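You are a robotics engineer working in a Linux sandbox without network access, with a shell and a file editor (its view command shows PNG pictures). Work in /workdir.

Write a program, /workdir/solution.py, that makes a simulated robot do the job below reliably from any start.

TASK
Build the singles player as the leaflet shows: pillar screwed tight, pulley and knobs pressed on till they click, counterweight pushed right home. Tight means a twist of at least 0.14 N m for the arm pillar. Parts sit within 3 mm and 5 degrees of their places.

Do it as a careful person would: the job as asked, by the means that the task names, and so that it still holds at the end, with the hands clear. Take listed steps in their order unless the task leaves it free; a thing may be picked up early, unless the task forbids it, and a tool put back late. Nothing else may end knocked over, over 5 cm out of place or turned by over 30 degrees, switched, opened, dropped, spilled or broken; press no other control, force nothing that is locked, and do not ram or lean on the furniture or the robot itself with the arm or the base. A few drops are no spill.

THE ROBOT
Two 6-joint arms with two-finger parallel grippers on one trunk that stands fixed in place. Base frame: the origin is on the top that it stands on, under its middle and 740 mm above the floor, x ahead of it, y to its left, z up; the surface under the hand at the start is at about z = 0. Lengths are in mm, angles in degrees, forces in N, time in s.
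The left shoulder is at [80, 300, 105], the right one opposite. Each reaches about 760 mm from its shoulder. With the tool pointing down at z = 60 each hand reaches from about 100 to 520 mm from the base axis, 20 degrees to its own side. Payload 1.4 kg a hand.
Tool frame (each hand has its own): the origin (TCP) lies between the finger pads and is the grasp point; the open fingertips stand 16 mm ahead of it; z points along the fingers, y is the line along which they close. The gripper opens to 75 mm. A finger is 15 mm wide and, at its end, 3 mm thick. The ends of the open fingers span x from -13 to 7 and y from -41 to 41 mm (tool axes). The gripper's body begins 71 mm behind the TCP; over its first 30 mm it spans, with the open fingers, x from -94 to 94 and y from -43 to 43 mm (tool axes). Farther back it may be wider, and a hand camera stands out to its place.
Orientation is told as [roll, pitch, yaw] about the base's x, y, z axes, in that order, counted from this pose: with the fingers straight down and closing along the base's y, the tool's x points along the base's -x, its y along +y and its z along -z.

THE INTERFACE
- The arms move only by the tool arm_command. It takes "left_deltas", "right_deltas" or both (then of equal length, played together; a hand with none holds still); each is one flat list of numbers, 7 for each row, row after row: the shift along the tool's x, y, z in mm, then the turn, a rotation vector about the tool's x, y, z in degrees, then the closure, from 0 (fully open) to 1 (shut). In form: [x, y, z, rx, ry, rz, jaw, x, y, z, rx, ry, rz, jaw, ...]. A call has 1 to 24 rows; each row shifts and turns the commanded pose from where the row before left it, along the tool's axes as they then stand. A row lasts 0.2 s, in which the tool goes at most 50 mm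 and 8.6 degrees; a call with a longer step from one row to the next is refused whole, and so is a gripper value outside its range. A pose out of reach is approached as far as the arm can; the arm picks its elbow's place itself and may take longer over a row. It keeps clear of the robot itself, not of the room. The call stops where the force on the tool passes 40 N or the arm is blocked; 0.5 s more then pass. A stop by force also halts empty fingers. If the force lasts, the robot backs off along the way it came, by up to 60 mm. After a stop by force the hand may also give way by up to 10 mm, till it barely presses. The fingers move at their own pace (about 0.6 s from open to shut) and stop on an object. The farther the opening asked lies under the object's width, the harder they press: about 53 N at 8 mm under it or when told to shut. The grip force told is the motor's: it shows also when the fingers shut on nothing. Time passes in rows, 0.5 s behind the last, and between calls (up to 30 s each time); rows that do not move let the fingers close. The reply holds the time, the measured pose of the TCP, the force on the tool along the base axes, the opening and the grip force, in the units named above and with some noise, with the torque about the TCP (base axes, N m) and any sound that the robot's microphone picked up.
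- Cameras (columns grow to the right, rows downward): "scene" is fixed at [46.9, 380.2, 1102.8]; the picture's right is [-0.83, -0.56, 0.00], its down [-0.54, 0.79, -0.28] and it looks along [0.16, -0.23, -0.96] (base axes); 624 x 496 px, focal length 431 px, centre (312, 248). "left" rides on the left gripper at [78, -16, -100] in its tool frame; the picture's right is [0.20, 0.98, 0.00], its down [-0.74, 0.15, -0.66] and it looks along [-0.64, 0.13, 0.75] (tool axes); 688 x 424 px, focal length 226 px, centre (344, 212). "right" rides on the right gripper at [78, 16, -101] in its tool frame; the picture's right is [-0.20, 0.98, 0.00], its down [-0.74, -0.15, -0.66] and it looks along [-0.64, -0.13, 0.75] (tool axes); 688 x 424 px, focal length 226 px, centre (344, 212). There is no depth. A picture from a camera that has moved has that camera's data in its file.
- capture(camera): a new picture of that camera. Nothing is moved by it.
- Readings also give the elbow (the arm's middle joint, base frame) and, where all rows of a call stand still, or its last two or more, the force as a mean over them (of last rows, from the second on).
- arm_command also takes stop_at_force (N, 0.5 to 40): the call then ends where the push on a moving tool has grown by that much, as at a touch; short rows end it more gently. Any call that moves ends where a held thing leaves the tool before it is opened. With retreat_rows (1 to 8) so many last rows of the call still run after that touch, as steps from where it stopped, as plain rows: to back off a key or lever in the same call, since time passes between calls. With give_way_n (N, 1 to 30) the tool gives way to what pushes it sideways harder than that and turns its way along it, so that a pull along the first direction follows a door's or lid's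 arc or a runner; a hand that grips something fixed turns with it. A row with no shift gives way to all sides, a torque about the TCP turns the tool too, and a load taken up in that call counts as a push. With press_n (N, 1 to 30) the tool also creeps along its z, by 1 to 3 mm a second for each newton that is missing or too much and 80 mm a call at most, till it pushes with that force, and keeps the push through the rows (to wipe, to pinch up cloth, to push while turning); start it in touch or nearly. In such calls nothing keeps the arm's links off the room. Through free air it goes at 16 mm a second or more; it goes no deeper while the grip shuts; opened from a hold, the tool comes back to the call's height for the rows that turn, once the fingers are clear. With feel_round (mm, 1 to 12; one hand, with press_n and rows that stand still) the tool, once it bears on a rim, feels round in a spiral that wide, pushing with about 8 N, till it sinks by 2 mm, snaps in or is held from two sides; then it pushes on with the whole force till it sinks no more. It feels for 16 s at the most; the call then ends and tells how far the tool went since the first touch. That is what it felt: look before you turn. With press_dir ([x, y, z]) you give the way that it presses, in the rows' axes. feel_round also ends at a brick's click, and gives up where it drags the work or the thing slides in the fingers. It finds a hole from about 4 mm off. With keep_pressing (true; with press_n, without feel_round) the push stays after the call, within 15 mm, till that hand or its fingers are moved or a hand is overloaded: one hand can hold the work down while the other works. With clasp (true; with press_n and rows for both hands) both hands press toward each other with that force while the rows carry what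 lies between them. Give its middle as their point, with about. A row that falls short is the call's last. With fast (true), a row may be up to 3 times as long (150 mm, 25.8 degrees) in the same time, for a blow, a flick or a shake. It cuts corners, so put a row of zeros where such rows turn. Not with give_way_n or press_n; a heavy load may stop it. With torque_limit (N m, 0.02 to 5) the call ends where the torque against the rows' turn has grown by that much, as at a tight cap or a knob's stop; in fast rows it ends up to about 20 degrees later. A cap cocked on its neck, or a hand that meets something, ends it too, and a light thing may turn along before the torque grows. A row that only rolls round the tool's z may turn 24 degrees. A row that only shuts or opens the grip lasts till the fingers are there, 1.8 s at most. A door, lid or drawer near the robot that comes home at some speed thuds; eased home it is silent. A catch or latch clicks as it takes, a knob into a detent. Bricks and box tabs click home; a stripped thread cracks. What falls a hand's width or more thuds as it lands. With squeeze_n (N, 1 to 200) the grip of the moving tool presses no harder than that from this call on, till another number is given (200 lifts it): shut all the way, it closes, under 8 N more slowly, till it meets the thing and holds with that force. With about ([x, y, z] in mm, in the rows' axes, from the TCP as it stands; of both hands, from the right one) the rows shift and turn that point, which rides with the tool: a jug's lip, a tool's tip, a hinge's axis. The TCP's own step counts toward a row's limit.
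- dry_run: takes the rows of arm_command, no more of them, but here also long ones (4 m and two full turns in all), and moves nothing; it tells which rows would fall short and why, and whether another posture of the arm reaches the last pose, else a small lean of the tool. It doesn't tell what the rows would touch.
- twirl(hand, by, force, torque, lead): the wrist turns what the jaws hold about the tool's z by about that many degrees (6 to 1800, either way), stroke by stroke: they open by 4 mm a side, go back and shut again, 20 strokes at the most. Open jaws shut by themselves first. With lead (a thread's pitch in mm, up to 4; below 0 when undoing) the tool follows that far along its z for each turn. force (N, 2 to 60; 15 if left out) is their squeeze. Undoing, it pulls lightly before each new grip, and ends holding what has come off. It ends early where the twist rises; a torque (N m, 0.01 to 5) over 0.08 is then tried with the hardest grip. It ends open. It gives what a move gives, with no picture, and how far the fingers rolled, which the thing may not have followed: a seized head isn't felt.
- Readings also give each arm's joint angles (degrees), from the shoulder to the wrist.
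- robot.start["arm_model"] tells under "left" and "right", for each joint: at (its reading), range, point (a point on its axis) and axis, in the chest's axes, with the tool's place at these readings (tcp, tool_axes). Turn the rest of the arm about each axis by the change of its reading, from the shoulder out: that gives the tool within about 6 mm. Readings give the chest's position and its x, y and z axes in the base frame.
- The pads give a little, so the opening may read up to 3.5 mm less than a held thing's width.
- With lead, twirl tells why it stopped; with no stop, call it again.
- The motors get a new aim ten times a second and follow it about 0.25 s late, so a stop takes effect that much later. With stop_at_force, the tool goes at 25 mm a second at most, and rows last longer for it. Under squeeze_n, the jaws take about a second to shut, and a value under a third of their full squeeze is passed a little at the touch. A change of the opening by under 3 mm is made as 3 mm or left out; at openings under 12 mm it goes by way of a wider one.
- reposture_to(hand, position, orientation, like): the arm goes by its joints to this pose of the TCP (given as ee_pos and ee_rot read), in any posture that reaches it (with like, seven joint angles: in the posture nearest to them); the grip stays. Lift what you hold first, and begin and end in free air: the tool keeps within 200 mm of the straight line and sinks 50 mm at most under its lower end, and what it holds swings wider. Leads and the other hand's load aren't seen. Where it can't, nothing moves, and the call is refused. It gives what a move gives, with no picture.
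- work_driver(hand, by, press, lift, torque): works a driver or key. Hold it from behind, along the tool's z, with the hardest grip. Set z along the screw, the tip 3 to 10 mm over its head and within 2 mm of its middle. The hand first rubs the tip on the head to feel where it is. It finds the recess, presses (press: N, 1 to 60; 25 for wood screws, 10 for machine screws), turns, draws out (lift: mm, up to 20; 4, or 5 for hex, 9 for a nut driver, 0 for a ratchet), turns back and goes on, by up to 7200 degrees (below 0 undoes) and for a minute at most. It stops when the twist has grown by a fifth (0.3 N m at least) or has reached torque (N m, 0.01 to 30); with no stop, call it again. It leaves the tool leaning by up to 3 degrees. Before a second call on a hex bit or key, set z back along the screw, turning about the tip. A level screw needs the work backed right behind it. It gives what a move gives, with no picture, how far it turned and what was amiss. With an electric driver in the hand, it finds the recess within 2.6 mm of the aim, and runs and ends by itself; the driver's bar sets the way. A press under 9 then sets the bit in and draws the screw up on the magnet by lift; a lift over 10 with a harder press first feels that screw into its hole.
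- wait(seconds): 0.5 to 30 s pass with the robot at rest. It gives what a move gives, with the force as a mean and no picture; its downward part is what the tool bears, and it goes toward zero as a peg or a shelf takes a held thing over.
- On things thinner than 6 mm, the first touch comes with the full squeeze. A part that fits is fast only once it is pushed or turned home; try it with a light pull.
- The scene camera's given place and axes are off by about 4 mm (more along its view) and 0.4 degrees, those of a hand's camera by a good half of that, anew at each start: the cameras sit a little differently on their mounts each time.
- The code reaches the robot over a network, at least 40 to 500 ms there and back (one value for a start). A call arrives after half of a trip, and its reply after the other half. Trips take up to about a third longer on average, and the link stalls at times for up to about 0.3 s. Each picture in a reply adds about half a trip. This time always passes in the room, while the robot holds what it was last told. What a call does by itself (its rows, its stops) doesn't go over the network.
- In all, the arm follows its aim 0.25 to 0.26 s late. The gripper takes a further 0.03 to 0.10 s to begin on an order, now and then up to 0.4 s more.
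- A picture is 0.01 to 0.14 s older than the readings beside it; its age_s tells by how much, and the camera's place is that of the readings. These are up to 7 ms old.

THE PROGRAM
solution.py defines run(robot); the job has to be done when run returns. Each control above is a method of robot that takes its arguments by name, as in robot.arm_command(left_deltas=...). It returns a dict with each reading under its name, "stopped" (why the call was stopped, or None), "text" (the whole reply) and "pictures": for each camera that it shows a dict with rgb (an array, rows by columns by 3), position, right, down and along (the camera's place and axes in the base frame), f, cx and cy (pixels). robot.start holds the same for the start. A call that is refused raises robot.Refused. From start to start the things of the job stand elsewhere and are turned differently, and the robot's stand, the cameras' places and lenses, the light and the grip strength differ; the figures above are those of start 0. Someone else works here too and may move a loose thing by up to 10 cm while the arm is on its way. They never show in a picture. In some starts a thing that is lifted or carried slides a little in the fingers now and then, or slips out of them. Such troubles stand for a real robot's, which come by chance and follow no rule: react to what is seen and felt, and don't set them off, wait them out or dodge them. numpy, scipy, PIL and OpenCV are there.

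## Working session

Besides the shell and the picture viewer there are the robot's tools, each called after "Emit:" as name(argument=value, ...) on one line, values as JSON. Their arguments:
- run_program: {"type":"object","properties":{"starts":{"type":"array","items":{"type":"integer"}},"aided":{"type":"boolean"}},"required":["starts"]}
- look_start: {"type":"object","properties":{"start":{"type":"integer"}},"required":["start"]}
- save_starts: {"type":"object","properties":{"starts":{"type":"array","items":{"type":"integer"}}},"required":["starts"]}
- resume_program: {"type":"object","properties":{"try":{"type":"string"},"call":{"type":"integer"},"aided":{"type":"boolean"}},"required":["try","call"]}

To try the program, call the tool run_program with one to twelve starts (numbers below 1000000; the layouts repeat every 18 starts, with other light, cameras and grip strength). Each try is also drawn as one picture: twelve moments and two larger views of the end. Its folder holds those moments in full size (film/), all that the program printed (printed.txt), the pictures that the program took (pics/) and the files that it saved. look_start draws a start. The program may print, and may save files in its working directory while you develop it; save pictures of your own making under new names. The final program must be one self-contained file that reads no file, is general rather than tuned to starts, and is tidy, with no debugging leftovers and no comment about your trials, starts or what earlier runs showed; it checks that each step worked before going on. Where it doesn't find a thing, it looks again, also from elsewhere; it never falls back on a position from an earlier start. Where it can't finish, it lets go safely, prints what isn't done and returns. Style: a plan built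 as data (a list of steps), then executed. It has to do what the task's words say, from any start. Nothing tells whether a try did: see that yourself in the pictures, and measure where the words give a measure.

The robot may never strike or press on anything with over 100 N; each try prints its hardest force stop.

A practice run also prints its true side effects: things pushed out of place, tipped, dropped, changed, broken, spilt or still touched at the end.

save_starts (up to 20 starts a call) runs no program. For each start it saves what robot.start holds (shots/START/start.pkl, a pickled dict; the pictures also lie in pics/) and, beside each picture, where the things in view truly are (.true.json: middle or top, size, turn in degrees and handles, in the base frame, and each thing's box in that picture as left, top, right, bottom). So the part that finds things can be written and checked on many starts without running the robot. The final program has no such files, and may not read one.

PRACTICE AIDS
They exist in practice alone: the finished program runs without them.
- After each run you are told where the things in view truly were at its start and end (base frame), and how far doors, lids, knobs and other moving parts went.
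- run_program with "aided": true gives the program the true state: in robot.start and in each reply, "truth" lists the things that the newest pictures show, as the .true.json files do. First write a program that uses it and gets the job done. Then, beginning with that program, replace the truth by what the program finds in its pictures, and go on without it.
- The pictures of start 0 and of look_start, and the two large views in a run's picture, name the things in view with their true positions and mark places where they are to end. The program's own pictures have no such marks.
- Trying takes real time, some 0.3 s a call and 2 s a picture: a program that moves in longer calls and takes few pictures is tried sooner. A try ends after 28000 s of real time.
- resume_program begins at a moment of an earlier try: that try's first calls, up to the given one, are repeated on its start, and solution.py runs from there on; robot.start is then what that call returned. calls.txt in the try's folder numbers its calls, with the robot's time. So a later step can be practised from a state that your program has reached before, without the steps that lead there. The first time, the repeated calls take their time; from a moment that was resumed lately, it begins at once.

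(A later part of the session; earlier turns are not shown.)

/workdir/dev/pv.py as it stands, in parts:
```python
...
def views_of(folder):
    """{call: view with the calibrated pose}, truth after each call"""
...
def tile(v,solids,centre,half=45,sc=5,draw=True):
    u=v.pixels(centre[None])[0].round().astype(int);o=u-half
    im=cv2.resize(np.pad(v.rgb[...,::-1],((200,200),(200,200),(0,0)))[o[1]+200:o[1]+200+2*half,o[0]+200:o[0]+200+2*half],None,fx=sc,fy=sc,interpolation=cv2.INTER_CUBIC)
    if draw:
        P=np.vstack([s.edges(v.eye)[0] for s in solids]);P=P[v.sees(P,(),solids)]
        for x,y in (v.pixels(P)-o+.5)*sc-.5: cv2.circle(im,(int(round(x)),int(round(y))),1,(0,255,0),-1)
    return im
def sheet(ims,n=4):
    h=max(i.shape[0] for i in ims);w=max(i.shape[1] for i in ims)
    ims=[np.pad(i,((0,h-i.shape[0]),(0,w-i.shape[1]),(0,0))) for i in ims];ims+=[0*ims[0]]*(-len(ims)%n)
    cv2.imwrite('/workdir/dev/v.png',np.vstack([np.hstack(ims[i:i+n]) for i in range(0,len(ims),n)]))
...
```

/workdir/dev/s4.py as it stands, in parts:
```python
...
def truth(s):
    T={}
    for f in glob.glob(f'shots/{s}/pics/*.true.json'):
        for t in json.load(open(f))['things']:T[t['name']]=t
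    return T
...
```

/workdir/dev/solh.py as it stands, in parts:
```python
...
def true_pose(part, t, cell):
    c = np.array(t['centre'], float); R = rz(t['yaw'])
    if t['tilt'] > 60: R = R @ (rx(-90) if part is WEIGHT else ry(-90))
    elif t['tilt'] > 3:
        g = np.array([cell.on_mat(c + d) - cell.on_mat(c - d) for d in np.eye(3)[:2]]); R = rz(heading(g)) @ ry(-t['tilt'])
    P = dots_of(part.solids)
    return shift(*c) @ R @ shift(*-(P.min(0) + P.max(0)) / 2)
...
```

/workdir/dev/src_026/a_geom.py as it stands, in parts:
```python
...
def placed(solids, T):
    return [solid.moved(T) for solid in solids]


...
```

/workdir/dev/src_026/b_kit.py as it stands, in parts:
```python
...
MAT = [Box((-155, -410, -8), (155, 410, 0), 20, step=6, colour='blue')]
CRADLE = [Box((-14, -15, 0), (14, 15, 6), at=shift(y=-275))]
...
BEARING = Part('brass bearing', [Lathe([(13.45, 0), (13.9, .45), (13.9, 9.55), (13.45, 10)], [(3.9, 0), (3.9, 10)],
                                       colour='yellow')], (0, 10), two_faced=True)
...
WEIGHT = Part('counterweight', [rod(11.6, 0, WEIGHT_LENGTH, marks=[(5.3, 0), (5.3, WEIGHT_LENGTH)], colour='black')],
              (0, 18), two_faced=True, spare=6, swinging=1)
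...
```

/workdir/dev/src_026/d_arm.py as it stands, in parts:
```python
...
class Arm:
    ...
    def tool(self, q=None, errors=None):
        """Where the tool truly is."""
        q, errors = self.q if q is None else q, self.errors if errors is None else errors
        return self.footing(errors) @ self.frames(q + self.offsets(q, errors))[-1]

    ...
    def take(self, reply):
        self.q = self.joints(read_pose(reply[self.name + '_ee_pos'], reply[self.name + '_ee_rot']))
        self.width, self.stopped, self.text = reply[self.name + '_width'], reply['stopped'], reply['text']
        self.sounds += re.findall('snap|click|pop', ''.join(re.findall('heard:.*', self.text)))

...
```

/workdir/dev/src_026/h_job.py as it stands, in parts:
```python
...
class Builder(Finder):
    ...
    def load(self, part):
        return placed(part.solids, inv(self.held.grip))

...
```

```bash
cd /workdir && cat dev/hook.py; grep -n "counterweight\|TROUBLE" runs/026_start114/log.txt | cut -c1-260 | head -40
```

```text
# ======== development hook
import pickle as _pk, time as _time
np.set_printoptions(suppress=True, precision=2, linewidth=200)
_LOG = []
def angle_between(a, b): return np.degrees(np.arccos(np.clip(unit(a) @ unit(b), -1, 1)))
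def say(*a, end='\n', **k):
    t = ' '.join(map(str, a)) + end; _LOG.append(t)
    if ECHO: print(t, end='')
    else: open('log.txt', 'a').write(t)
ECHO = not __import__('os').path.exists('solution.py') or __name__ in ('solution', 'solh', '__main__')
class Spy:
    def __init__(s, robot):
        s.r = robot; s.start = robot.start; s.Refused = robot.Refused; s.log = []; s.cks = {}; s.n0 = 0; s.truth = {}; s.last = robot.start; s.t0 = _time.time()
        s.note(robot.start)
    @property
    def n(s): return s.n0 + len(s.log)
    def checkpoint(s, c):
        arms = [{k: copy.deepcopy(v) for k, v in a.__dict__.items() if k not in ("robot", "camera_body", "camera", "sounds")} | dict(blues=[np.vstack(a.camera.samples)[::30]] * 12) for a in c.arms]
        s.cks[s.n] = dict(arms=arms, mat=c.mat, plinth=c.plinth, leaflet=c.leaflet, loose={p.name: X for p, X in c.loose.items()}, built=len(c.built), truth=copy.deepcopy(s.truth))
        say(f'== checkpoint {s.n}: built {len(c.built)}')
    def restore(s, folder, n, cls):
        ck = _pk.load(open(folder + '/data.pkl', 'rb'))['cks'][n]; s.n0 = n
        c = cls.__new__(cls); st = s.start; s.start = _pk.load(open('/workdir/shots/0/start.pkl', 'rb')); c.__init__(s); s.start = st
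        for a, d in zip(c.arms, ck['arms']): a.__dict__.update(d); a.camera.samples = d['blues']
        c.mat, c.plinth, c.leaflet, c.built = ck['mat'], ck['plinth'], ck['leaflet'], PLAN[:ck['built']]
        c.loose = {p: ck['loose'][p.name] for p in PARTS if p.name in ck['loose']}; s.truth = ck['truth']
        if 't' not in s.last: s.last = dict(t=0)
        return c
    def note(s, r):
        for t in r.get('truth') or []: s.truth[t['name']] = t
    def __getattr__(s, name):
        def call(**k):
            r = getattr(s.r, name)(**k); s.note(r)
            if 't' in r: s.last = r
            s.log.append((name, k, {a: b for a, b in r.items() if a != 'pictures'}, {c: {a: b for a, b in p.items() if a != 'rgb'} for c, p in r.get('pictures', {}).items()}))
            extra = [l for l in r['text'].split('\n') if not re.match(r'(t:|head|left_|right_|chest|left joints|right joints|stops so far)', l)]
            if r['stopped']: extra.append('STOPPED ' + r['stopped'][:90])
            if extra and name not in ('capture', 'dry_run'): say(f'   [{s.n}]', name, *[f'{a}={b}' for a, b in k.items() if 'deltas' not in a and a != 'press_dir'], ':', ' | '.join(extra))
            return r
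        return call
    def save(s, **more):
        _pk.dump(dict(log=s.log, cks=s.cks, n0=s.n0, start={a: b for a, b in s.start.items() if a != 'pictures'}, **more), open('data.pkl', 'wb'))
        print('calls', len(s.log), 'pictures', sum(l[0] == 'capture' for l in s.log), 'wall', round(_time.time() - s.t0), 'cpu', round(_time.process_time()), 'sim', s.last['t'])
def true_pose(part, t, cell):
    c = np.array(t['centre'], float); R = rz(t['yaw'])
    if t['tilt'] > 60: R = R @ (rx(-90) if part is WEIGHT else ry(-90))
    elif t['tilt'] > 3:
        g = np.array([cell.on_mat(c + d) - cell.on_mat(c - d) for d in np.eye(3)[:2]]); R = rz(heading(g)) @ ry(-t['tilt'])
    P = dots_of(part.solids)
    return shift(*c) @ R @ shift(*-(P.min(0) + P.max(0)) / 2)
def true_fix(c, T):
    t = T['walnut plinth']; c.plinth = shift(*t['centre'][:2], PLINTH_TOP) @ rz(t['yaw'])
    t = T['counterweight']; t = T.get('blue work mat', dict(centre=[t['centre'][0], t['centre'][1] + 275])); c.mat = shift(*t['centre'][:2], MAT_TOP)
    t = T.get('singles player leaflet', dict(centre=[t['centre'][0] + 280, t['centre'][1]], yaw=-90)); c.leaflet = shift(*t['centre'][:2]) @ rz(t['yaw'] + 90) @ shift(-96)
class Replay:
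    """Gives back the replies of an earlier try."""
    class Refused(Exception): pass
    def __init__(s, folder, n=0):
        import glob
        d = _pk.load(open(folder + '/data.pkl', 'rb')); s.log = d['log']; s.i = n - d['n0']; s.folder = folder
        files = sorted(glob.glob(folder + '/pics/*.png'), key=lambda f: int(f.split('/')[-1].split('_')[0]))
        s.start = dict(d['start'], pictures={})
        for f in files:
            if f.split('/')[-1].startswith('000_'):
                import json; s.start['pictures'][f.split('_')[-1][:-4]] = dict({k: np.array(v) for k, v in json.load(open(f[:-3] + 'json')).items()}, rgb=cv2.imread(f)[..., ::-1].copy())
        shots = [i for i, l in enumerate(s.log) if l[0] == 'capture']
        s.files = dict(zip(shots, files[len(files) - len(shots):]))
    def __getattr__(s, name):
        def call(**k):
            if s.i >= len(s.log): raise SystemExit('end of log')
            n, _, r, pics = s.log[s.i]
            if n != name: raise SystemExit(f'diverged at {s.i}: {name} for {n}')
            r = dict(r, pictures={c: dict(p, rgb=cv2.imread(s.files[s.i])[..., ::-1].copy()) for c, p in pics.items()}); s.i += 1
            return r
        return call
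11:[107 t216] find counterweight 30 0.71 [ 354. -263.   23.] 90  TRUE [355.0, -265.0, 23.0] yaw -90.0 tilt 90
192:[587 t886] plan counterweight right final cost [0.1 1.4] q [ 10.  -5. 131.  28.  97.   9.] [ 54.  41.  61.  37. 100. -48.]
193:[590 t891] study counterweight merit [0.84 0.79] change [ 0.  -3.3  5.3 -1.3  0.   0. ] at [ 359. -267.   23.] 90  TRUE [355.0, -265.0, 23.0] yaw -90.0 tilt 90
194:[594 t896] TROUBLE counterweight the counterweight is not rightly between the fingers
195:[596 t898] plan counterweight right final cost [3.1 1.4] q [  9.  -4. 131.  28.  97.   7.] [ 54.  41.  61.  37. 100. -48.]
196:[599 t899] study counterweight merit [0.84 0.78] change [ 0.   1.8 -0.5 -0.2  0.   0. ] at [ 359. -265.   23.] 90  TRUE [355.0, -265.0, 23.0] yaw -90.0 tilt 90
197:[602 t903] TROUBLE counterweight the counterweight is not rightly between the fingers
198:[617 t929] find counterweight 4 0.66 [ 355. -265.   23.] 90  TRUE [355.0, -265.0, 23.0] yaw -90.0 tilt 90
199:[617 t929] plan counterweight right final cost [6.1 1.4] q [ 10.  -5. 131.  28.  98.  12.] [ 54.  41.  61.  37. 100. -48.]
200:[621 t937] study counterweight merit [0.83 0.77] change [ 0.  -0.8  3.9 -4.3  0.   0. ] at [ 358. -266.   23.] 90  TRUE [355.0, -265.0, 23.0] yaw -90.0 tilt 90
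201:[624 t941] TROUBLE counterweight the counterweight is not rightly between the fingers
202:[640 t965] find counterweight 4 0.67 [ 356. -263.   23.] 90  TRUE [355.0, -265.0, 23.0] yaw -90.0 tilt 90
203:[640 t965] plan counterweight right final cost [9.1 1.4] q [ 10.  -5. 131.  28.  97.   9.] [ 54.  41.  61.  37. 100. -48.]
204:[643 t969] study counterweight merit [0.84 0.79] change [ 0.  -2.6  3.  -0.9  0.   0. ] at [ 359. -266.   23.] 90  TRUE [355.0, -265.0, 23.0] yaw -90.0 tilt 90
205:[648 t974] TROUBLE counterweight the counterweight is not rightly between the fingers
206:FAILED counterweight the counterweight is not rightly between the fingers
```

```bash
cd /workdir && sed -n 1,20p runs/026_start114/log.txt | cut -c1-260; ls runs/026_start114/pics | tail -60 | tr '\n' ' '; sed -n 585,603p runs/026_start114/calls.txt | cut -c1-250; cat dev/pv.py dev/why.py | head -80
```

```text
[107 t216] find spoked platter 30 0.83 [387. 354.  13.] 0  TRUE [387.0, 353.0, 13.0] yaw 4.0 tilt 0
[107 t216] find tone arm 30 0.79 [ 416. -183.   19.] 0  TRUE [358.0, -189.0, 19.0] yaw -90.0 tilt 0
[107 t216] find platter hub 30 0.69 [134. 222.   5.] 0  TRUE [135.0, 222.0, 10.0] yaw -28.0 tilt 0
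[107 t216] find singles adapter 30 0.7 [ 196. -277.   14.] 24  TRUE [197.0, -277.0, 14.0] yaw 40.0 tilt 26
[107 t216] find idler wheel 30 0.83 [166.  30.   9.] 0  TRUE [167.0, 30.0, 9.0] yaw -127.0 tilt 0
[107 t216] find brass bearing 30 0.8 [139. 102.   5.] 0  TRUE [139.0, 102.0, 5.0] yaw -173.0 tilt 0
[107 t216] find volume knob 30 0.76 [ 317. -334.   17.] 0  TRUE [315.0, -335.0, 17.0] yaw -90.0 tilt 0
[107 t216] find speed knob 30 0.85 [ 333. -377.   17.] 0  TRUE [331.0, -379.0, 17.0] yaw -132.0 tilt 0
[107 t216] find motor pulley 30 0.81 [225. 280.  16.] 0  TRUE [225.0, 279.0, 16.0] yaw -112.0 tilt 0
[107 t216] find arm rest 30 0.7 [ 451. -334.   28.] 0  TRUE [450.0, -335.0, 32.0] yaw -90.0 tilt 0
[107 t216] find counterweight 30 0.71 [ 354. -263.   23.] 90  TRUE [355.0, -265.0, 23.0] yaw -90.0 tilt 90
[107 t216] find arm pillar 30 0.79 [ 455. -234.   21.] 90  TRUE [443.0, -240.0, 21.0] yaw 109.0 tilt 90
gauge [0.3  0.54 0.   0.   0.   0.05] [-0.4 -0.2 -0.2 -0.6 -1.8 -0.6  0.5  0.1  0.6 -1.9  3.5 -1.   0.3 -0.5] [-0.7  0.4 -0.4  3.8 -3.5  0.9  0.6  0.1  0.8 14.8 -7.3 -1.  -0.2 -0.9]
== checkpoint 107: built 0
[108 t216] plan brass bearing right final cost [0.  0.1] q [81. 28. 91. 41. 94.  5.] [55. 29. 81. 51. 95.  6.]
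[112 t254] study bearing merit [0.84 0.79] change [1.2 1.5 0.  0.  0.  0. ] at [140. 104.   5.] 0  TRUE [139.0, 102.0, 5.0] yaw -173.0 tilt 0
[120 t261] grasp right lean 15 width -1.9 miss [-0.8 -2.1 -2.3  0.1  0.   0. ]
[122 t263]   held sup 0.76 222 slid [0.2 0.3 0.2 0.  0.  0. ] 
[125 t266]   held sup 0.74 223 slid [ 0.5  0.2 -0.2  0.   0.   0. ]  TRUE rel[-1.7  0.3 55. ] yaw 157.0 tilt 1
[125 t266]   seat sup [0.77] [ 1.9 -0.6  0.7  0.5 -0.2  0. ]
585_right.json 585_right.png 593_right.json 593_right.png 596_right.json 596_right.png 599_right.json 599_right.png 609_right.json 609_right.png 613_right.json 613_right.png 618_right.json 618_right.png 634_right.json 634_right.png 637_right.json 637_right.png 646_right.json 646_right.png 654_right.json 654_right.png 657_right.json 657_right.png 660_right.json 660_right.png 665_right.json 665_right.png 669_right.json 669_right.png 677_right.json 677_right.png 681_right.json 681_right.png 685_right.json 685_right.png 688_right.json 688_right.png 691_right.json 691_right.png 702_right.json 702_right.png 708_right.json 708_right.png 711_right.json 711_right.png 715_right.json 715_right.png 736_right.json 736_right.png 739_right.json 739_right.png 744_right.json 744_right.png 747_right.json 747_right.png 754_right.json 754_right.png 773_right.json 773_right.png 585 884.5 s arm_command
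586 886.3 s arm_command
587 886.3 s capture
588 886.9 s dry_run
589 891.0 s arm_command
590 891.1 s capture
591 892.7 s arm_command
592 894.1 s arm_command
593 894.8 s arm_command
594 895.8 s arm_command
595 896.7 s arm_command
596 898.3 s arm_command
597 898.5 s dry_run
598 899.4 s arm_command
599 899.6 s capture
600 901.1 s arm_command
601 902.5 s arm_command
602 903.4 s arm_command
603 904.4 s arm_command
import sys;sys.path.insert(0,'/workdir/dev')
from solh import *
def views_of(folder):
    """{call: view with the calibrated pose}, truth after each call"""
    f='/workdir/runs/'+folder;R=Replay(f,_pk_load(f)['n0']);d=_pk_load(f)
    class F: start=__import__('pickle').load(open('/workdir/shots/0/start.pkl','rb'));Refused=Exception
    spy=Spy(F);c=spy.restore(f,min(d['cks']),Cell);T=dict(spy.truth);out={}
    for i,(n,k,r,p) in enumerate(d['log']):
        for t in r.get('truth') or []: T[t['name']]=t
        if 't' in r:
            for a in c.arms: a.take(r)
        if n=='capture' and k['camera']!='scene':
            arm=c.arms[k['camera']=='right'];out[i+1+d['n0']]=(arm,arm.q,arm.width,R.files[i],p[k['camera']],dict(T),c.other(arm).q)
    def get(n):
        arm,q,w,file,p,T,q2=out[n];rgb=cv2.imread(file)[...,::-1].copy();v=View(dict(p,rgb=rgb));v.names=arm.camera.colour_names(v);v.arm,v.q,v.width,v.truth=arm,q,w,T;v.beside=sum(c.other(arm).body(q2),[]);arm.aim_view(v);return v
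    return c,get,out,d
def _pk_load(f): return __import__('pickle').load(open(f+'/data.pkl','rb'))
def tile(v,solids,centre,half=45,sc=5,draw=True):
    u=v.pixels(centre[None])[0].round().astype(int);o=u-half
    im=cv2.resize(np.pad(v.rgb[...,::-1],((200,200),(200,200),(0,0)))[o[1]+200:o[1]+200+2*half,o[0]+200:o[0]+200+2*half],None,fx=sc,fy=sc,interpolation=cv2.INTER_CUBIC)
    if draw:
        P=np.vstack([s.edges(v.eye)[0] for s in solids]);P=P[v.sees(P,(),solids)]
        for x,y in (v.pixels(P)-o+.5)*sc-.5: cv2.circle(im,(int(round(x)),int(round(y))),1,(0,255,0),-1)
    return im
def sheet(ims,n=4):
    h=max(i.shape[0] for i in ims);w=max(i.shape[1] for i in ims)
    ims=[np.pad(i,((0,h-i.shape[0]),(0,w-i.shape[1]),(0,0))) for i in ims];ims+=[0*ims[0]]*(-len(ims)%n)
    cv2.imwrite('/workdir/dev/v.png',np.vstack([np.hstack(ims[i:i+n]) for i in range(0,len(ims),n)]))
def seat_of(v,c,part):
    f=fit([v],PLINTH,c.plinth,(5,5,4,1,1,1.5));return f.pose@PLAN[PARTS.index(part)].seat
from pv import *
def cell(run,n=None):
    f='/workdir/runs/'+run;d=_pk_load(f) if 0 else __import__('pickle').load(open(f+'/data.pkl','rb'))
    class F:
        start=__import__('pickle').load(open('/workdir/shots/0/start.pkl','rb'))
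        class Refused(Exception): pass
        def dry_run(**k): raise F.Refused
    spy=Spy(F);c=spy.restore(f,n or max(d['cks']),Builder);return c,d
if __name__=='__main__':
  for run in sys.argv[1:]:
    c,d=cell(run);st=PLAN[len(c.built)];P=Planner(c,st);X=c.loose[st.part]
    print(run,st.part.name,'seatings',len(P.seatings()),'takings',len(P.takings(X)),X[:3,3],angle_between(X[:3,2],UP),'dry runs',sum(l[0]=='dry_run' for l in d['log']))
```

```bash
cd /workdir && grep -n "counterweight" runs/026_start116/log.txt runs/026_start130/log.txt| cut -c1-260 | head -40
```

```text
runs/026_start116/log.txt:11:[103 t218] find counterweight 31 0.76 [ 360. -514.   23.] 90  TRUE [355.0, -515.0, 23.0] yaw -90.0 tilt 90
runs/026_start116/log.txt:178:[508 t897] plan counterweight right final cost [0.7 1.5] q [-30.  39.  75.  74.  93. -34.] [  62.    2.  111.   80.  101. -113.]
runs/026_start116/log.txt:179:[511 t904] study counterweight merit [0.82 0.82] change [ 0.   0.3 -1.3  3.4  0.   0. ] at [ 358. -514.   23.] 90  TRUE [355.0, -515.0, 23.0] yaw -90.0 tilt 90
runs/026_start116/log.txt:180:[517 t912] TROUBLE counterweight the counterweight is not rightly between the fingers
runs/026_start116/log.txt:181:[519 t915] plan counterweight right final cost [3.7 1.5] q [-31.  40.  74.  75.  93. -31.] [  62.    2.  111.   80.  101. -113.]
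runs/026_start116/log.txt:182:[522 t917] study counterweight merit [0.81 0.83] change [ 0.  -0.2  0.2 -0.3  0.   0. ] at [ 358. -514.   23.] 90  TRUE [355.0, -515.0, 23.0] yaw -90.0 tilt 90
runs/026_start116/log.txt:197:[558 t962] check counterweight merit [0.82 0.87] [-0.6 -0.1  9.7  0.5 -0.6  0. ] fast False  TRUE rel[-1.5  0.   9.8] yaw 85.0 tilt 90 plinth [308.0, -224.0] 84.0
runs/026_start116/log.txt:199:[561 t968] check counterweight merit [0.86 0.86] [-0.5  0.6  9.7  0.  -0.6  0. ] fast False  TRUE rel[-1.5  0.   9.8] yaw 85.0 tilt 90 plinth [308.0, -224.0] 84.0
runs/026_start116/log.txt:203:[572 t986] check counterweight merit [0.83 0.87] [ 0.   0.   0.4 -0.3 -0.3  0. ] fast True  TRUE rel[-0.4  0.  -0.2] yaw 84.0 tilt 90 plinth [308.0, -224.0] 84.0
runs/026_start130/log.txt:11:[107 t226] find counterweight 31 0.78 [ 356. -115.   23.] 90  TRUE [355.0, -115.0, 23.0] yaw -90.0 tilt 90
runs/026_start130/log.txt:194:[633 t1019] plan counterweight left final cost [0.6 0.3] q [54. 36. 80. 37. 98. 49.] [ 35.  36.  62.  63. 105.  37.]
runs/026_start130/log.txt:195:[636 t1024] study counterweight merit [0.86 0.81] change [ 0.  -0.3  0.3 -4.7  0.   0. ] at [ 356. -115.   23.] 90  TRUE [355.0, -115.0, 23.0] yaw -90.0 tilt 90
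runs/026_start130/log.txt:196:[638 t1028] TROUBLE counterweight the fingers have come down on something
runs/026_start130/log.txt:197:[640 t1030] plan counterweight left final cost [3.6 0.3] q [ 55.  36.  80.  38. 100.  54.] [ 35.  36.  62.  63. 105.  37.]
runs/026_start130/log.txt:198:[643 t1032] study counterweight merit [0.84 0.78] change [ 0.   0.3 -0.6  0.1  0.   0. ] at [ 356. -114.   23.] 90  TRUE [355.0, -115.0, 23.0] yaw -90.0 tilt 90
runs/026_start130/log.txt:212:[677 t1072] check counterweight merit [0.67 0.71] [-0.2  0.3  9.8  0.5  0.3  0. ] fast False  TRUE rel[-1.1  0.   9.1] yaw -84.0 tilt 90 plinth [369.0, 141.0] -84.0
runs/026_start130/log.txt:214:[680 t1078] check counterweight merit [0.8  0.75] [ 0.1  0.5  9.4  0.3 -0.3  0. ] fast False  TRUE rel[-1.1  0.   9.1] yaw -84.0 tilt 90 plinth [369.0, 141.0] -84.0
runs/026_start130/log.txt:218:[692 t1096] check counterweight merit [0.72 0.71] [-0.3  0.4  0.2  1.1 -0.1  0. ] fast True  TRUE rel[-1.1  0.   0. ] yaw -84.0 tilt 90 plinth [369.0, 141.0] -84.0
```

```bash
cd /workdir && export OMP_NUM_THREADS=1 OPENBLAS_NUM_THREADS=1 && cat > dev/tr.py <<'EOF'
"""trace of calls: tr.py RUN n0 n1"""
from pv import *
run,n0,n1=sys.argv[1],int(sys.argv[2]),int(sys.argv[3])
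f='/workdir/runs/'+run;d=__import__('pickle').load(open(f+'/data.pkl','rb'))
c,get,out,d=views_of(run)
for i,(n,k,r,p) in enumerate(d['log']):
    N=i+1+d['n0']
    if not n0<=N<=n1: continue
    if 't' not in r: print(N,n,r['text'][:200].replace('\n',' '));continue
    for a in c.arms: a.take(r)
    names=[a for a in c.arms if a.name+'_deltas' in k or k.get('hand')==a.name or k.get('camera')==a.name]
    for a in names:
        T=a.tool();rows=np.array(k.get(a.name+'_deltas',[0]*7)).reshape(-1,7)
        print(N,n[:7],a.name[0],'t',r['t'],'rows',len(rows),'jaw',round(75*(1-rows[-1,6]),1),'w',a.width,'tcp',T[:3,3].round(1),'z',T[:3,2].round(2),'y',T[:3,1].round(2),'f',r[a.name+'_force'],{x:y for x,y in k.items() if 'deltas' not in x and x!='press_dir'},(r['stopped'] or '')[:60])
EOF
cd dev && python3 tr.py 026_start114 588 604; python3 tr.py 026_start116 509 530
```

```text
588 dry_run every row is in reach
589 arm_com r t 891.0 rows 18 jaw 34.2 w 35.0 tcp [ 347.4 -263.    76.1] z [ 0.38 -0.01 -0.92] y [0.02 1.   0.  ] f [3.2, 1.4, 1.7] {} 
590 capture taken
591 arm_com r t 892.7 rows 4 jaw 34.2 w 35.0 tcp [ 353.2 -266.    45.1] z [ 0.38 -0.01 -0.93] y [-0.    1.   -0.01] f [-1.5, 1.4, 1.8] {} 
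592 arm_com r t 894.1 rows 4 jaw 34.2 w 35.0 tcp [ 353.6 -267.8   33.4] z [ 0.38 -0.01 -0.93] y [ 0.    1.   -0.01] f [-0.5, 0.0, 2.3] {} 
593 arm_com r t 894.8 rows 1 jaw 34.2 w 35.0 tcp [ 354.  -266.5   34.8] z [ 0.38 -0.   -0.92] y [-0.  1. -0.] f [3.6, 0.8, 0.3] {} 
594 arm_com r t 895.8 rows 1 jaw 0.0 w 27.6 tcp [ 353.5 -265.9   35.2] z [ 0.39  0.   -0.92] y [-0.  1.  0.] f [2.5, 1.3, -0.3] {'squeeze_n': 200} 
595 arm_com r t 896.7 rows 1 jaw 33.7 w 33.6 tcp [ 353.5 -266.1   35.2] z [ 0.39  0.   -0.92] y [-0.  1.  0.] f [2.8, 1.1, -0.9] {'squeeze_n': 200} 
596 arm_com r t 898.3 rows 5 jaw 33.7 w 33.6 tcp [ 352.7 -266.6   78. ] z [ 0.39  0.   -0.92] y [-0.  1.  0.] f [-1.3, 0.7, -3.2] {} 
597 dry_run every row is in reach
598 arm_com r t 899.4 rows 2 jaw 34.2 w 33.6 tcp [ 353.6 -265.7   77.1] z [ 0.38 -0.   -0.92] y [ 0.  1. -0.] f [-1.8, -1.4, -0.8] {} 
599 capture taken
600 arm_com r t 901.1 rows 4 jaw 34.2 w 33.6 tcp [ 351.9 -263.3   46.7] z [ 0.38  0.   -0.93] y [-0.01  1.    0.  ] f [-2.8, 0.2, 1.1] {} 
601 arm_com r t 902.5 rows 4 jaw 34.2 w 33.6 tcp [ 353.7 -265.3   34.3] z [ 0.38 -0.   -0.93] y [-0.01  1.   -0.  ] f [1.1, 1.2, 3.0] {} 
602 arm_com r t 903.4 rows 1 jaw 0.0 w 27.6 tcp [ 353.6 -265.4   33.9] z [ 0.38 -0.01 -0.93] y [-0.    1.   -0.01] f [0.5, 0.0, 2.8] {'squeeze_n': 200} 
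603 arm_com r t 904.4 rows 1 jaw 33.7 w 33.6 tcp [ 353.6 -265.9   33.8] z [ 0.38 -0.01 -0.93] y [-0.    1.   -0.01] f [0.3, 0.7, 1.6] {'squeeze_n': 200} 
604 arm_com r t 906.0 rows 5 jaw 33.7 w 33.6 tcp [ 353.5 -265.8   76.4] z [ 0.39 -0.01 -0.92] y [-0.    1.   -0.01] f [0.6, -0.3, -4.1] {} 
509 dry_run every row is in reach
510 arm_com r t 903.6 rows 21 jaw 34.2 w 34.4 tcp [ 362.3 -512.    75.5] z [-0.14 -0.01 -0.99] y [-0.05  1.   -0.  ] f [-5.5, 4.3, -2.3] {} 
511 capture taken
512 arm_com r t 905.9 rows 4 jaw 34.2 w 34.4 tcp [ 362.4 -513.8   45.1] z [-0.13 -0.   -0.99] y [ 0.  1. -0.] f [2.7, -2.0, 1.9] {} 
513 arm_com r t 907.5 rows 4 jaw 34.2 w 34.4 tcp [ 361.1 -514.3   33.2] z [-0.13  0.   -0.99] y [0. 1. 0.] f [1.0, 0.8, 1.4] {} 
514 arm_com r t 908.5 rows 1 jaw 34.2 w 34.4 tcp [ 359.3 -513.6   31.6] z [-0.14 -0.   -0.99] y [ 0.01  1.   -0.  ] f [0.6, -0.7, 1.9] {} 
515 arm_com r t 909.5 rows 1 jaw 34.2 w 34.4 tcp [ 359.1 -514.2   31.7] z [-0.14 -0.   -0.99] y [ 0.  1. -0.] f [-3.2, 2.6, -0.9] {} 
516 arm_com r t 910.5 rows 1 jaw 34.2 w 34.4 tcp [ 359.5 -513.8   32. ] z [-0.14 -0.   -0.99] y [ 0.  1. -0.] f [-0.6, 1.4, -1.0] {} 
517 arm_com r t 911.7 rows 1 jaw 0.0 w 27.7 tcp [ 359.5 -513.7   32. ] z [-0.14 -0.   -0.99] y [ 0.  1. -0.] f [-0.8, 1.2, -0.4] {'squeeze_n': 200} 
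518 arm_com r t 912.9 rows 1 jaw 33.8 w 33.6 tcp [ 359.5 -513.8   32.1] z [-0.14 -0.   -0.99] y [ 0.  1. -0.] f [-1.4, 1.0, 0.0] {'squeeze_n': 200} 
519 arm_com r t 914.8 rows 5 jaw 33.8 w 33.6 tcp [ 359.1 -513.3   70. ] z [-0.15  0.   -0.99] y [0. 1. 0.] f [-0.8, 0.0, -1.9] {} 
520 dry_run every row is in reach
521 arm_com r t 916.6 rows 2 jaw 34.2 w 33.6 tcp [ 361.6 -513.8   73.4] z [-0.13  0.   -0.99] y [0. 1. 0.] f [7.4, -3.6, 0.4] {} 
522 capture taken
523 arm_com r t 918.7 rows 4 jaw 34.2 w 33.6 tcp [ 360.3 -514.7   45.5] z [-0.13 -0.   -0.99] y [-0.  1. -0.] f [1.0, -0.5, 2.3] {} 
524 arm_com r t 920.3 rows 4 jaw 34.2 w 33.6 tcp [ 360.9 -514.5   32.7] z [-0.13  0.   -0.99] y [-0.  1.  0.] f [-0.3, 0.9, 2.5] {} 
525 arm_com r t 921.6 rows 1 jaw 0.0 w 23.1 tcp [ 360.4 -514.5   31.8] z [-0.13  0.   -0.99] y [0. 1. 0.] f [3.7, -0.6, 4.2] {'squeeze_n': 200} 
526 arm_com r t 923.4 rows 5 jaw 0.0 w 23.1 tcp [ 361.  -514.5   68.3] z [-0.14  0.01 -0.99] y [0.   1.   0.01] f [0.0, 0.1, -2.6] {} 
527 capture taken
528 dry_run every row is in reach
529 arm_com r t 930.1 rows 24 jaw 0.0 w 23.1 tcp [ 328.5 -162.8  146.4] z [ 0.04 -0.16 -0.99] y [-0.86 -0.51  0.05] f [5.3, 4.0, 2.1] {} 
530 arm_com r t 933.9 rows 14 jaw 0.0 w 23.1 tcp [ 200.5 -112.    97.3] z [ 0.11 -0.27 -0.96] y [-0.09 -0.96  0.26] f [1.0, 3.5, 1.6] {} 
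```

```bash
cd /workdir/dev && export OMP_NUM_THREADS=1 OPENBLAS_NUM_THREADS=1 && cat > t1.py <<'EOF'
from pv import *
ims=[]
for run,ns in (('026_start114',(590,599,621)),('026_start116',(511,522,527)),('026_start130',(636,643))):
    c,get,out,d=views_of(run)
    for n in ns:
        v=get(n);t=v.truth['counterweight'];X=true_pose(WEIGHT,t,c)
        ims.append(tile(v,placed(WEIGHT.solids,X)+placed(CRADLE,c.mat),X[:3,3],half=55,sc=4))
    print(run,c.mat[:3,3],[t for t in d['start']['truth'] if 'cradle' in t['name']])
sheet(ims,4)
EOF
python3 t1.py
```

```text
026_start114 [354.69  11.54   8.  ] []
026_start116 [ 357.47 -237.56    8.  ] []
026_start130 [354.11 159.47   8.  ] []
```

View /workdir/dev/v.png

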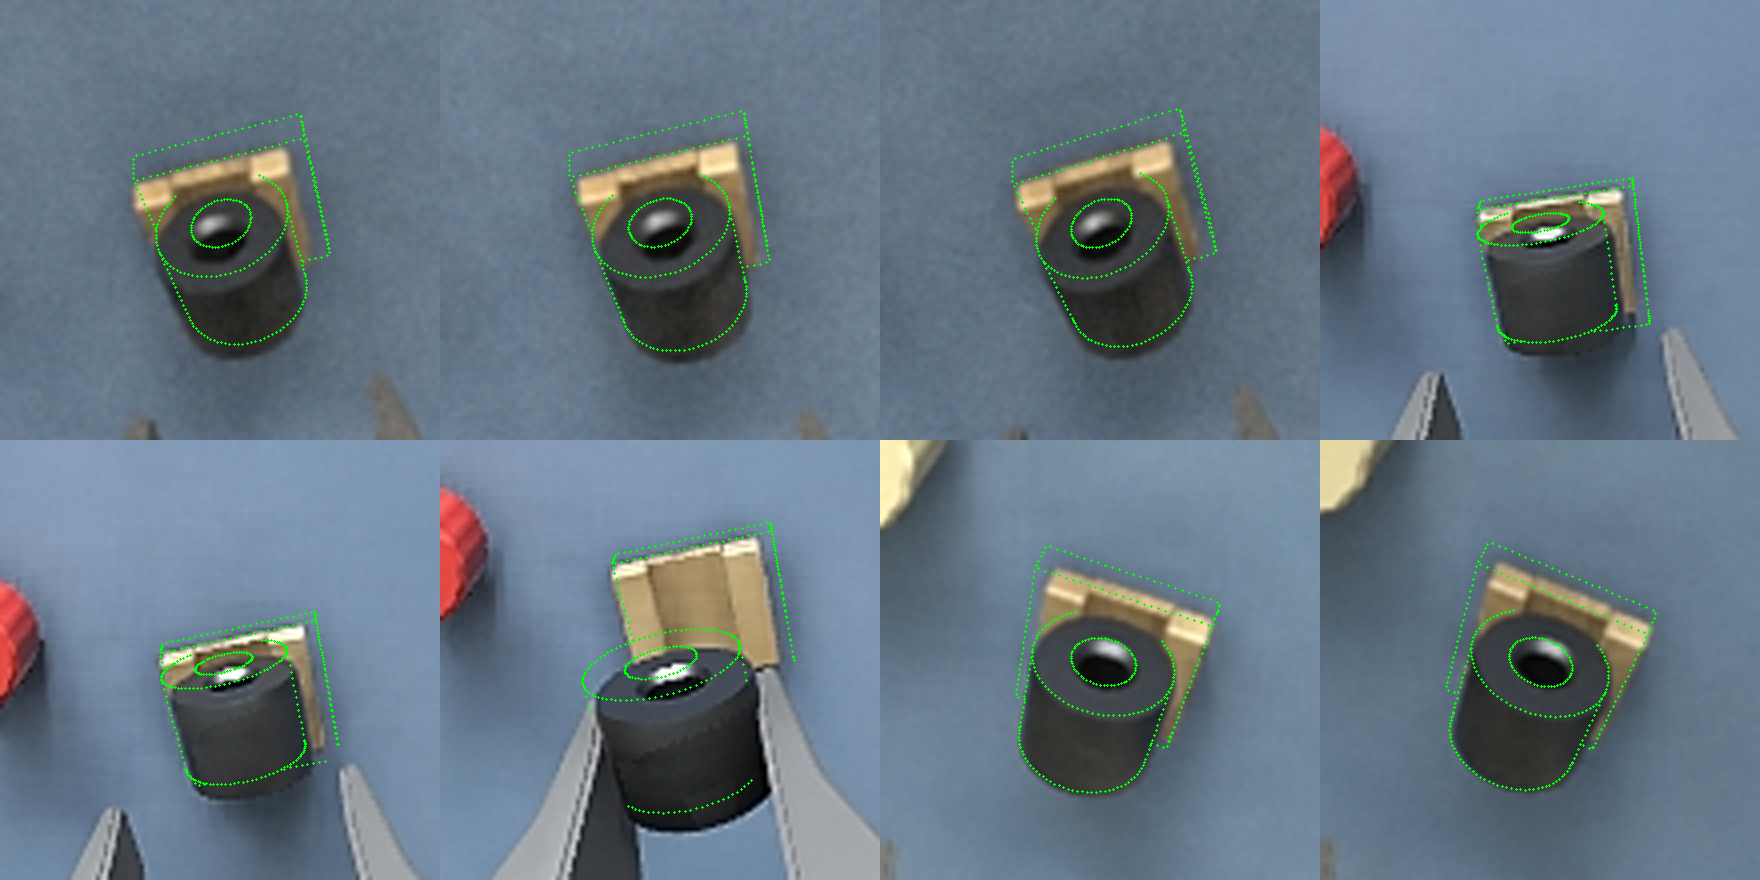

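```bash
cd /workdir/dev && export OMP_NUM_THREADS=1 OPENBLAS_NUM_THREADS=1 && python3 tr.py 026_start130 635 647; echo; sed -n 1,45p ../runs/026_start129/log.txt | cut -c1-250; python3 tr.py 026_start129 110 132
```

```text
635 arm_com l t 1023.8 rows 13 jaw 34.2 w 34.5 tcp [ 352.5 -112.2   77.3] z [ 0.37 -0.27 -0.89] y [ 0.08  0.96 -0.26] f [4.2, -4.7, 1.2] {} 
636 capture taken
637 arm_com l t 1025.7 rows 4 jaw 34.2 w 34.5 tcp [ 352.  -111.5   50.2] z [ 0.38 -0.25 -0.89] y [ 0.    0.96 -0.27] f [0.9, -0.7, 1.0] {} 
638 arm_com l t 1027.5 rows 5 jaw 34.2 w 34.5 tcp [ 351.3 -111.8   39.4] z [ 0.39 -0.25 -0.89] y [ 0.    0.96 -0.27] f [0.8, 1.4, 2.2] {} 
639 arm_com l t 1028.6 rows 1 jaw 40.6 w 40.4 tcp [ 351.  -111.5   38.9] z [ 0.39 -0.25 -0.89] y [-0.    0.96 -0.27] f [1.9, 0.7, 1.7] {'squeeze_n': 200} 
640 arm_com l t 1030.3 rows 5 jaw 40.6 w 40.4 tcp [ 354.  -110.4   78.1] z [ 0.38 -0.24 -0.89] y [-0.01  0.96 -0.27] f [0.0, 0.0, -3.1] {} 
641 dry_run every row is in reach
642 arm_com l t 1031.7 rows 2 jaw 34.2 w 34.5 tcp [ 351.3 -111.2   78.4] z [ 0.38 -0.24 -0.89] y [-0.    0.97 -0.26] f [-0.6, 1.2, -0.2] {} 
643 capture taken
644 arm_com l t 1033.6 rows 4 jaw 34.2 w 34.5 tcp [ 350.8 -111.2   49.6] z [ 0.38 -0.24 -0.89] y [-0.    0.96 -0.26] f [1.0, -0.6, 1.5] {} 
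645 arm_com l t 1035.3 rows 5 jaw 34.2 w 34.5 tcp [ 350.7 -111.1   37.5] z [ 0.38 -0.24 -0.89] y [-0.    0.96 -0.26] f [0.6, 0.9, 2.4] {} 
646 arm_com l t 1036.2 rows 1 jaw 34.2 w 34.5 tcp [ 350.8 -110.7   36.1] z [ 0.38 -0.24 -0.89] y [-0.    0.97 -0.26] f [-0.7, 0.6, 2.2] {} 
647 arm_com l t 1037.1 rows 1 jaw 34.2 w 34.5 tcp [ 350.5 -110.6   31.9] z [ 0.38 -0.23 -0.9 ] y [-0.01  0.97 -0.26] f [0.3, 2.3, 0.4] {} 

[105 t213] find spoked platter 31 0.84 [401. 447.  13.] 0  TRUE [401.0, 446.0, 13.0] yaw -70.0 tilt 0
[105 t213] find tone arm 31 0.8 [365. -85.  19.] 0  TRUE [308.0, -89.0, 19.0] yaw -90.0 tilt 0
[105 t213] find platter hub 31 0.81 [216. 368.  13.] 0  TRUE [216.0, 367.0, 18.0] yaw -124.0 tilt 0
[105 t213] find singles adapter 31 0.83 [162. -80.  15.] 0  TRUE [162.0, -80.0, 15.0] yaw 154.0 tilt 0
[105 t213] find idler wheel 31 0.85 [ 219. -204.   17.] 0  TRUE [220.0, -204.0, 17.0] yaw 6.0 tilt 0
[105 t213] find brass bearing 31 0.81 [141. 357.  10.] 23  TRUE [141.0, 356.0, 10.0] yaw -169.0 tilt 22
[105 t213] find volume knob 31 0.81 [ 285. -289.   17.] 0  TRUE [286.0, -288.0, 17.0] yaw 103.0 tilt 0
[105 t213] find speed knob 31 0.83 [ 424. -271.   17.] 0  TRUE [424.0, -271.0, 17.0] yaw -89.0 tilt 0
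[105 t213] find motor pulley 31 0.81 [137. 465.   8.] 90  TRUE [138.0, 464.0, 8.0] yaw 88.0 tilt 90
[105 t213] find arm rest 31 0.81 [ 400. -236.   28.] 0  TRUE [400.0, -235.0, 32.0] yaw -90.0 tilt 0
[105 t213] find counterweight 31 0.73 [ 305. -165.   23.] 90  TRUE [305.0, -165.0, 23.0] yaw -90.0 tilt 90
[105 t213] find arm pillar 31 0.69 [ 459. -155.   21.] 90  TRUE [447.0, -153.0, 21.0] yaw 72.0 tilt 90
gauge [ 0.02 -0.38  0.    0.    0.   -0.16] [-0.5  0.1  0.1  0.6 -1.5  2.8  0.4  0.2  0.8  4.4  4.1  0.1  0.1 -0.6] [ 0.   0.4  0.  -1.4  0.2 -1.4  0.4  0.1  0.5 -4.2  0.3  1.8 -0.1 -0.8]
== checkpoint 105: built 0
[108 t213] plan brass bearing left to [220. 570.   4.] cost [1.6 3.1] q [-36.  13. 131.  70.  87. -17.] [-33.  21. 119.  48. 127. -78.]
[116 t248] study bearing merit [0.9  0.85] change [ 0.  -0.5 -0.9  0.6  3.6  0. ] at [141. 356.   9.] 19  TRUE [141.0, 356.0, 10.0] yaw -169.0 tilt 22
[118 t252] TROUBLE brass bearing the fingers have come down on something
[123 t255] plan brass bearing left to [220. 570.   4.] cost [4.5 3.1] q [-25.  13. 131.  69.  93. -14.] [-33.  21. 119.  48. 127. -78.]
[129 t264] study bearing merit [0.91 0.87] change [-0.8  1.7  0.2 -0.3  0.3  0. ] at [140. 358.   9.] 19  TRUE [141.0, 356.0, 10.0] yaw -169.0 tilt 22
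[131 t268] TROUBLE brass bearing the fingers have come down on something
[145 t298] find brass bearing 3 0.73 [140. 356.   9.] 21  TRUE [141.0, 356.0, 10.0] yaw -169.0 tilt 22
[148 t298] plan brass bearing left to [220. 570.   4.] cost [7.7 3.1] q [-37.  15. 131.  70.  88. -14.] [-33.  21. 119.  48. 127. -78.]
[154 t307] study bearing merit [0.92 0.88] change [ 0.3  0.2 -0.7  0.1  2.3  0. ] at [141. 357.   9.] 18  TRUE [141.0, 356.0, 10.0] yaw -169.0 tilt 22
[156 t311] TROUBLE brass bearing the fingers have come down on something
[168 t330] find brass bearing 3 0.77 [141. 357.  10.] 21  TRUE [141.0, 356.0, 10.0] yaw -169.0 tilt 22
[171 t330] plan brass bearing left to [220. 570.   4.] cost [10.7  3.1] q [-35.  14. 131.  70.  88. -16.] [-33.  21. 119.  48. 127. -78.]
[178 t343] study bearing merit [0.91 0.87] change [-0.3  0.1 -0.7  1.2  3.4  0. ] at [141. 357.   9.] 18  TRUE [141.0, 356.0, 10.0] yaw -169.0 tilt 22
[180 t347] TROUBLE brass bearing the fingers have come down on something
FAILED brass bearing the fingers have come down on something
== checkpoint 182: built 0
[185 t350] plan platter hub left final cost [0.  0.1] q [-25. -18. 142.  49.  94.  17.] [ 37.  11. 103.  58.  90. -10.]
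[188 t354] study hub merit [0.79 0.71] change [0.5 0.  0.  0.  0.  0. ] at [216. 368.  13.] 0  TRUE [216.0, 367.0, 18.0] yaw -124.0 tilt 0
[192 t361] grasp left lean 8 width -2.0 miss [ 0.7 -0.2  0.4 -0.1 -0.1 -0.1]
[194 t362]   held sup 0.7 441 slid [ 0.   0.3 -0.3  0.   0.   0. ] 
[197 t368]   held sup 0.72 440 slid [ 0.1  0.3 -0.3  0.   0.   0. ]  TRUE rel[-0.7 -1.7 47. ] yaw 147.0 tilt 0
[197 t368]   seat sup [0.81] [-0.8  1.3 -0.5  0.1  0.  -0.2]
    [202] creep 41.0 True short 40.9 lateral [-0.1  0.3  0. ] rot [-0.1  0.1 -0.2]
[203 t374]   held sup 0.72 440 slid [ 0.2  0.3 -0.4  0.   0.   0. ]  TRUE rel[-0.4  1.4 40. ] yaw 148.0 tilt 0
[203 t374]   seat sup [0.83] [-0.9  0.2 -0.4  0.1  0.1  0. ]
    [208] creep 34.0 True short 32.9 lateral [ 0.7  0.1 -0.1] rot [0.  0.4 0.3]
    [212] push 4 short -2.5 miss [ 0.9  1.5  2.4 -0.1  0.3 -0.3] f [0.4, -1.3, 1.3]
[212 t385] enter -2.5 of 36.5
[216 t389]   seat sup [0.84] [-0.8 -1.2 -0.8  0.   0.   0.2]
[216 t389] check hub merit [0.71 0.6 ] [ 0.   0.  -2.9 -1.1 -0.9  0. ] fast False  TRUE rel[ -0.1   0.4 -10. ] yaw 148.0 tilt 0 plinth [277.0, 135.0] 167.0
== checkpoint 216: built 1
110 arm_com r t 240.8 rows 23 jaw 75.0 w 75.0 tcp [ 193.3 -468.7  236.7] z [ 0.33 -0.39 -0.86] y [ 0.76  0.65 -0.01] f [0.1, 1.9, -2.1] {} 
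111 dry_run every row is in reach
112 arm_com l t 244.2 rows 12 jaw 75.0 w 75.0 tcp [146.7 362.6  78.9] z [-0.4  -0.4  -0.83] y [-0.9   0.34  0.27] f [1.0, 0.4, 1.9] {} 
113 capture taken
114 dry_run every row is in reach
115 arm_com l t 247.7 rows 10 jaw 38.8 w 39.0 tcp [142.7 361.4  66.2] z [-0.41 -0.4  -0.82] y [-0.45  0.87 -0.2 ] f [-0.7, 1.7, 0.6] {} 
116 capture taken
117 arm_com l t 250.4 rows 4 jaw 38.8 w 39.0 tcp [145.1 360.2  34.9] z [-0.46 -0.39 -0.8 ] y [-0.47  0.87 -0.16] f [-3.0, -0.4, 0.9] {} 
118 arm_com l t 251.9 rows 4 jaw 38.8 w 39.0 tcp [145.6 360.9  28.4] z [-0.45 -0.39 -0.8 ] y [-0.47  0.87 -0.16] f [1.8, 1.3, 6.5] {} 
119 arm_com l t 253.1 rows 1 jaw 45.1 w 45.0 tcp [145.2 361.4  28.1] z [-0.46 -0.39 -0.8 ] y [-0.47  0.87 -0.16] f [0.8, 1.4, 7.3] {'squeeze_n': 200} 
120 arm_com l t 254.8 rows 5 jaw 45.1 w 45.0 tcp [147.  362.4  66.7] z [-0.45 -0.38 -0.81] y [-0.47  0.87 -0.15] f [-1.3, -0.7, -2.6] {} 
121 dry_run left hand would fall short: row 15, 16, 17 (row 15: the arm would meet the robot's body; short by 11.0 mm and 0.0 degrees; another posture of the arm reaches the last pose)
122 dry_run left hand would fall short: row 15, 16, 17, 18 (row 15: the arm would meet the robot's body; short by 13.0 mm and 0.0 degrees; no clear posture reaches the last pose from here; it does with the tool t
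123 dry_run every row is in reach
124 dry_run every row is in reach
125 arm_com l t 260.3 rows 16 jaw 45.1 w 45.0 tcp [149.1 358.7  79.3] z [-0.52 -0.22 -0.83] y [ 0.45  0.75 -0.48] f [0.6, 0.7, 1.5] {} 
126 capture taken
127 dry_run every row is in reach
128 arm_com l t 263.7 rows 10 jaw 38.8 w 39.0 tcp [146.2 358.5  64.7] z [-0.52 -0.23 -0.82] y [-0.27  0.96 -0.09] f [0.0, -1.1, 0.6] {} 
129 capture taken
130 arm_com l t 265.9 rows 4 jaw 38.8 w 39.0 tcp [145.7 360.9  35.5] z [-0.53 -0.23 -0.82] y [-0.27  0.96 -0.09] f [-0.5, -1.1, 2.0] {} 
131 arm_com l t 267.5 rows 4 jaw 38.8 w 39.0 tcp [146.  359.5  27.2] z [-0.53 -0.22 -0.82] y [-0.27  0.96 -0.09] f [-1.0, 1.0, 7.2] {} 
132 arm_com l t 268.6 rows 1 jaw 45.1 w 45.0 tcp [145.9 359.6  23.8] z [-0.53 -0.22 -0.82] y [-0.27  0.96 -0.09] f [-0.1, 0.6, 2.2] {'squeeze_n': 200} 
```

```bash
cd /workdir/dev && export OMP_NUM_THREADS=1 OPENBLAS_NUM_THREADS=1 && cat > t1.py <<'EOF'
from pv import *
ims=[]
run='026_start129'
c,get,out,d=views_of(run)
print(c.mat, sorted(out)[28:45])
for n in (113,116,126,129,151,154):
    if n not in out: continue
    v=get(n);t=v.truth['brass bearing'];X=true_pose(BEARING,t,c)
    print(t)
    ims.append(tile(v,placed(BEARING.solids,X)+placed(MAT,c.mat),X[:3,3],half=70,sc=4))
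sheet(ims,3)
EOF
python3 t1.py; python3 tr.py 026_start129 152 182 | grep -v dry_run | cut -c1-200
```

```text
[[  1.    -0.     0.   304.43]
 [  0.     1.     0.   109.55]
 [  0.     0.     1.     8.  ]
 [  0.     0.     0.     1.  ]] [99, 102, 105, 113, 116, 126, 129, 137, 141, 145, 151, 154, 161, 165, 168, 175, 178]
{'name': 'brass bearing', 'centre': [141.0, 356.0, 10.0], 'size': [28.0, 27.0, 10.0], 'yaw': -169.0, 'tilt': 22, 'foot_top_z': [-1.0, 20.0]}
{'name': 'brass bearing', 'centre': [141.0, 356.0, 10.0], 'size': [28.0, 27.0, 10.0], 'yaw': -169.0, 'tilt': 22, 'foot_top_z': [-1.0, 20.0]}
{'name': 'brass bearing', 'centre': [141.0, 356.0, 10.0], 'size': [28.0, 27.0, 10.0], 'yaw': -169.0, 'tilt': 22, 'foot_top_z': [-1.0, 20.0]}
{'name': 'brass bearing', 'centre': [141.0, 356.0, 10.0], 'size': [28.0, 27.0, 10.0], 'yaw': -169.0, 'tilt': 22, 'foot_top_z': [-1.0, 20.0]}
{'name': 'brass bearing', 'centre': [141.0, 356.0, 10.0], 'size': [28.0, 27.0, 10.0], 'yaw': -169.0, 'tilt': 22, 'foot_top_z': [-1.0, 20.0]}
{'name': 'brass bearing', 'centre': [141.0, 356.0, 10.0], 'size': [28.0, 27.0, 10.0], 'yaw': -169.0, 'tilt': 22, 'foot_top_z': [-1.0, 20.0]}
153 arm_com l t 306.6 rows 10 jaw 38.8 w 39.0 tcp [142.7 361.2  64.9] z [-0.43 -0.41 -0.81] y [-0.49  0.85 -0.17] f [0.4, 1.6, 0.8] {} 
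154 capture taken
155 arm_com l t 309.2 rows 4 jaw 38.8 w 39.0 tcp [145.5 361.   34.8] z [-0.45 -0.41 -0.79] y [-0.5   0.85 -0.16] f [-2.0, -0.8, 2.2] {} 
156 arm_com l t 310.9 rows 4 jaw 38.8 w 38.9 tcp [145.7 360.8  28.6] z [-0.45 -0.41 -0.79] y [-0.5   0.85 -0.16] f [-1.2, 2.5, 10.7] {} 
157 arm_com l t 312.0 rows 1 jaw 45.0 w 44.8 tcp [145.9 360.3  28.8] z [-0.46 -0.41 -0.79] y [-0.5   0.85 -0.16] f [-0.4, -0.1, 7.8] {'squeeze_n': 200} 
158 arm_com l t 313.8 rows 5 jaw 45.0 w 44.9 tcp [148.1 361.5  67.8] z [-0.45 -0.4  -0.8 ] y [-0.49  0.86 -0.15] f [-0.7, -0.8, -1.7] {} 
160 arm_com l t 318.7 rows 9 jaw 45.0 w 44.9 tcp [247.3 271.9 173.1] z [ 0.03 -0.2  -0.98] y [-0.24  0.95 -0.2 ] f [-0.2, 1.0, -2.7] {} 
161 capture taken
163 arm_com l t 325.0 rows 24 jaw 45.0 w 44.9 tcp [214.4 365.8 190.9] z [ 0.27  0.25 -0.93] y [ 0.92 -0.36  0.17] f [0.6, -0.6, 2.1] {} 
164 arm_com l t 326.2 rows 2 jaw 45.0 w 44.9 tcp [214.4 366.  191.9] z [ 0.29  0.26 -0.92] y [ 0.89 -0.42  0.16] f [1.4, 2.2, 2.4] {} 
165 capture taken
167 arm_com l t 329.8 rows 11 jaw 45.0 w 44.9 tcp [270.6 281.6 178.6] z [ 0.44  0.35 -0.83] y [ 0.89 -0.09  0.44] f [-1.2, 1.9, -2.8] {} 
168 capture taken
173 arm_com l t 337.6 rows 24 jaw 45.0 w 44.9 tcp [151.3 366.9  83.3] z [-0.46 -0.15 -0.87] y [-0.67  0.7   0.23] f [-0.6, -1.6, 0.6] {} 
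174 arm_com l t 339.6 rows 6 jaw 45.0 w 44.9 tcp [145.  363.2  79.2] z [-0.43 -0.38 -0.82] y [-0.89  0.34  0.3 ] f [0.3, -0.6, 0.5] {} 
175 capture taken
177 arm_com l t 343.0 rows 10 jaw 38.8 w 38.9 tcp [144.2 362.1  65.2] z [-0.43 -0.4  -0.81] y [-0.45  0.87 -0.18] f [-3.4, 0.4, 1.5] {} 
178 capture taken
179 arm_com l t 345.8 rows 4 jaw 38.8 w 38.9 tcp [147.  360.9  34.7] z [-0.47 -0.38 -0.79] y [-0.47  0.87 -0.14] f [-1.1, 0.3, 2.1] {} 
180 arm_com l t 347.3 rows 4 jaw 38.8 w 39.0 tcp [146.5 362.   29.4] z [-0.47 -0.39 -0.79] y [-0.47  0.87 -0.15] f [0.2, -0.3, 6.3] {} 
181 arm_com l t 348.5 rows 1 jaw 45.1 w 44.9 tcp [146.  362.   29.1] z [-0.47 -0.38 -0.79] y [-0.47  0.87 -0.14] f [1.8, 2.1, 7.5] {'squeeze_n': 200} 
182 arm_com l t 350.2 rows 5 jaw 45.1 w 45.0 tcp [147.9 363.2  67.2] z [-0.46 -0.38 -0.8 ] y [-0.46  0.88 -0.14] f [-0.6, -0.6, -1.3] {} 
```

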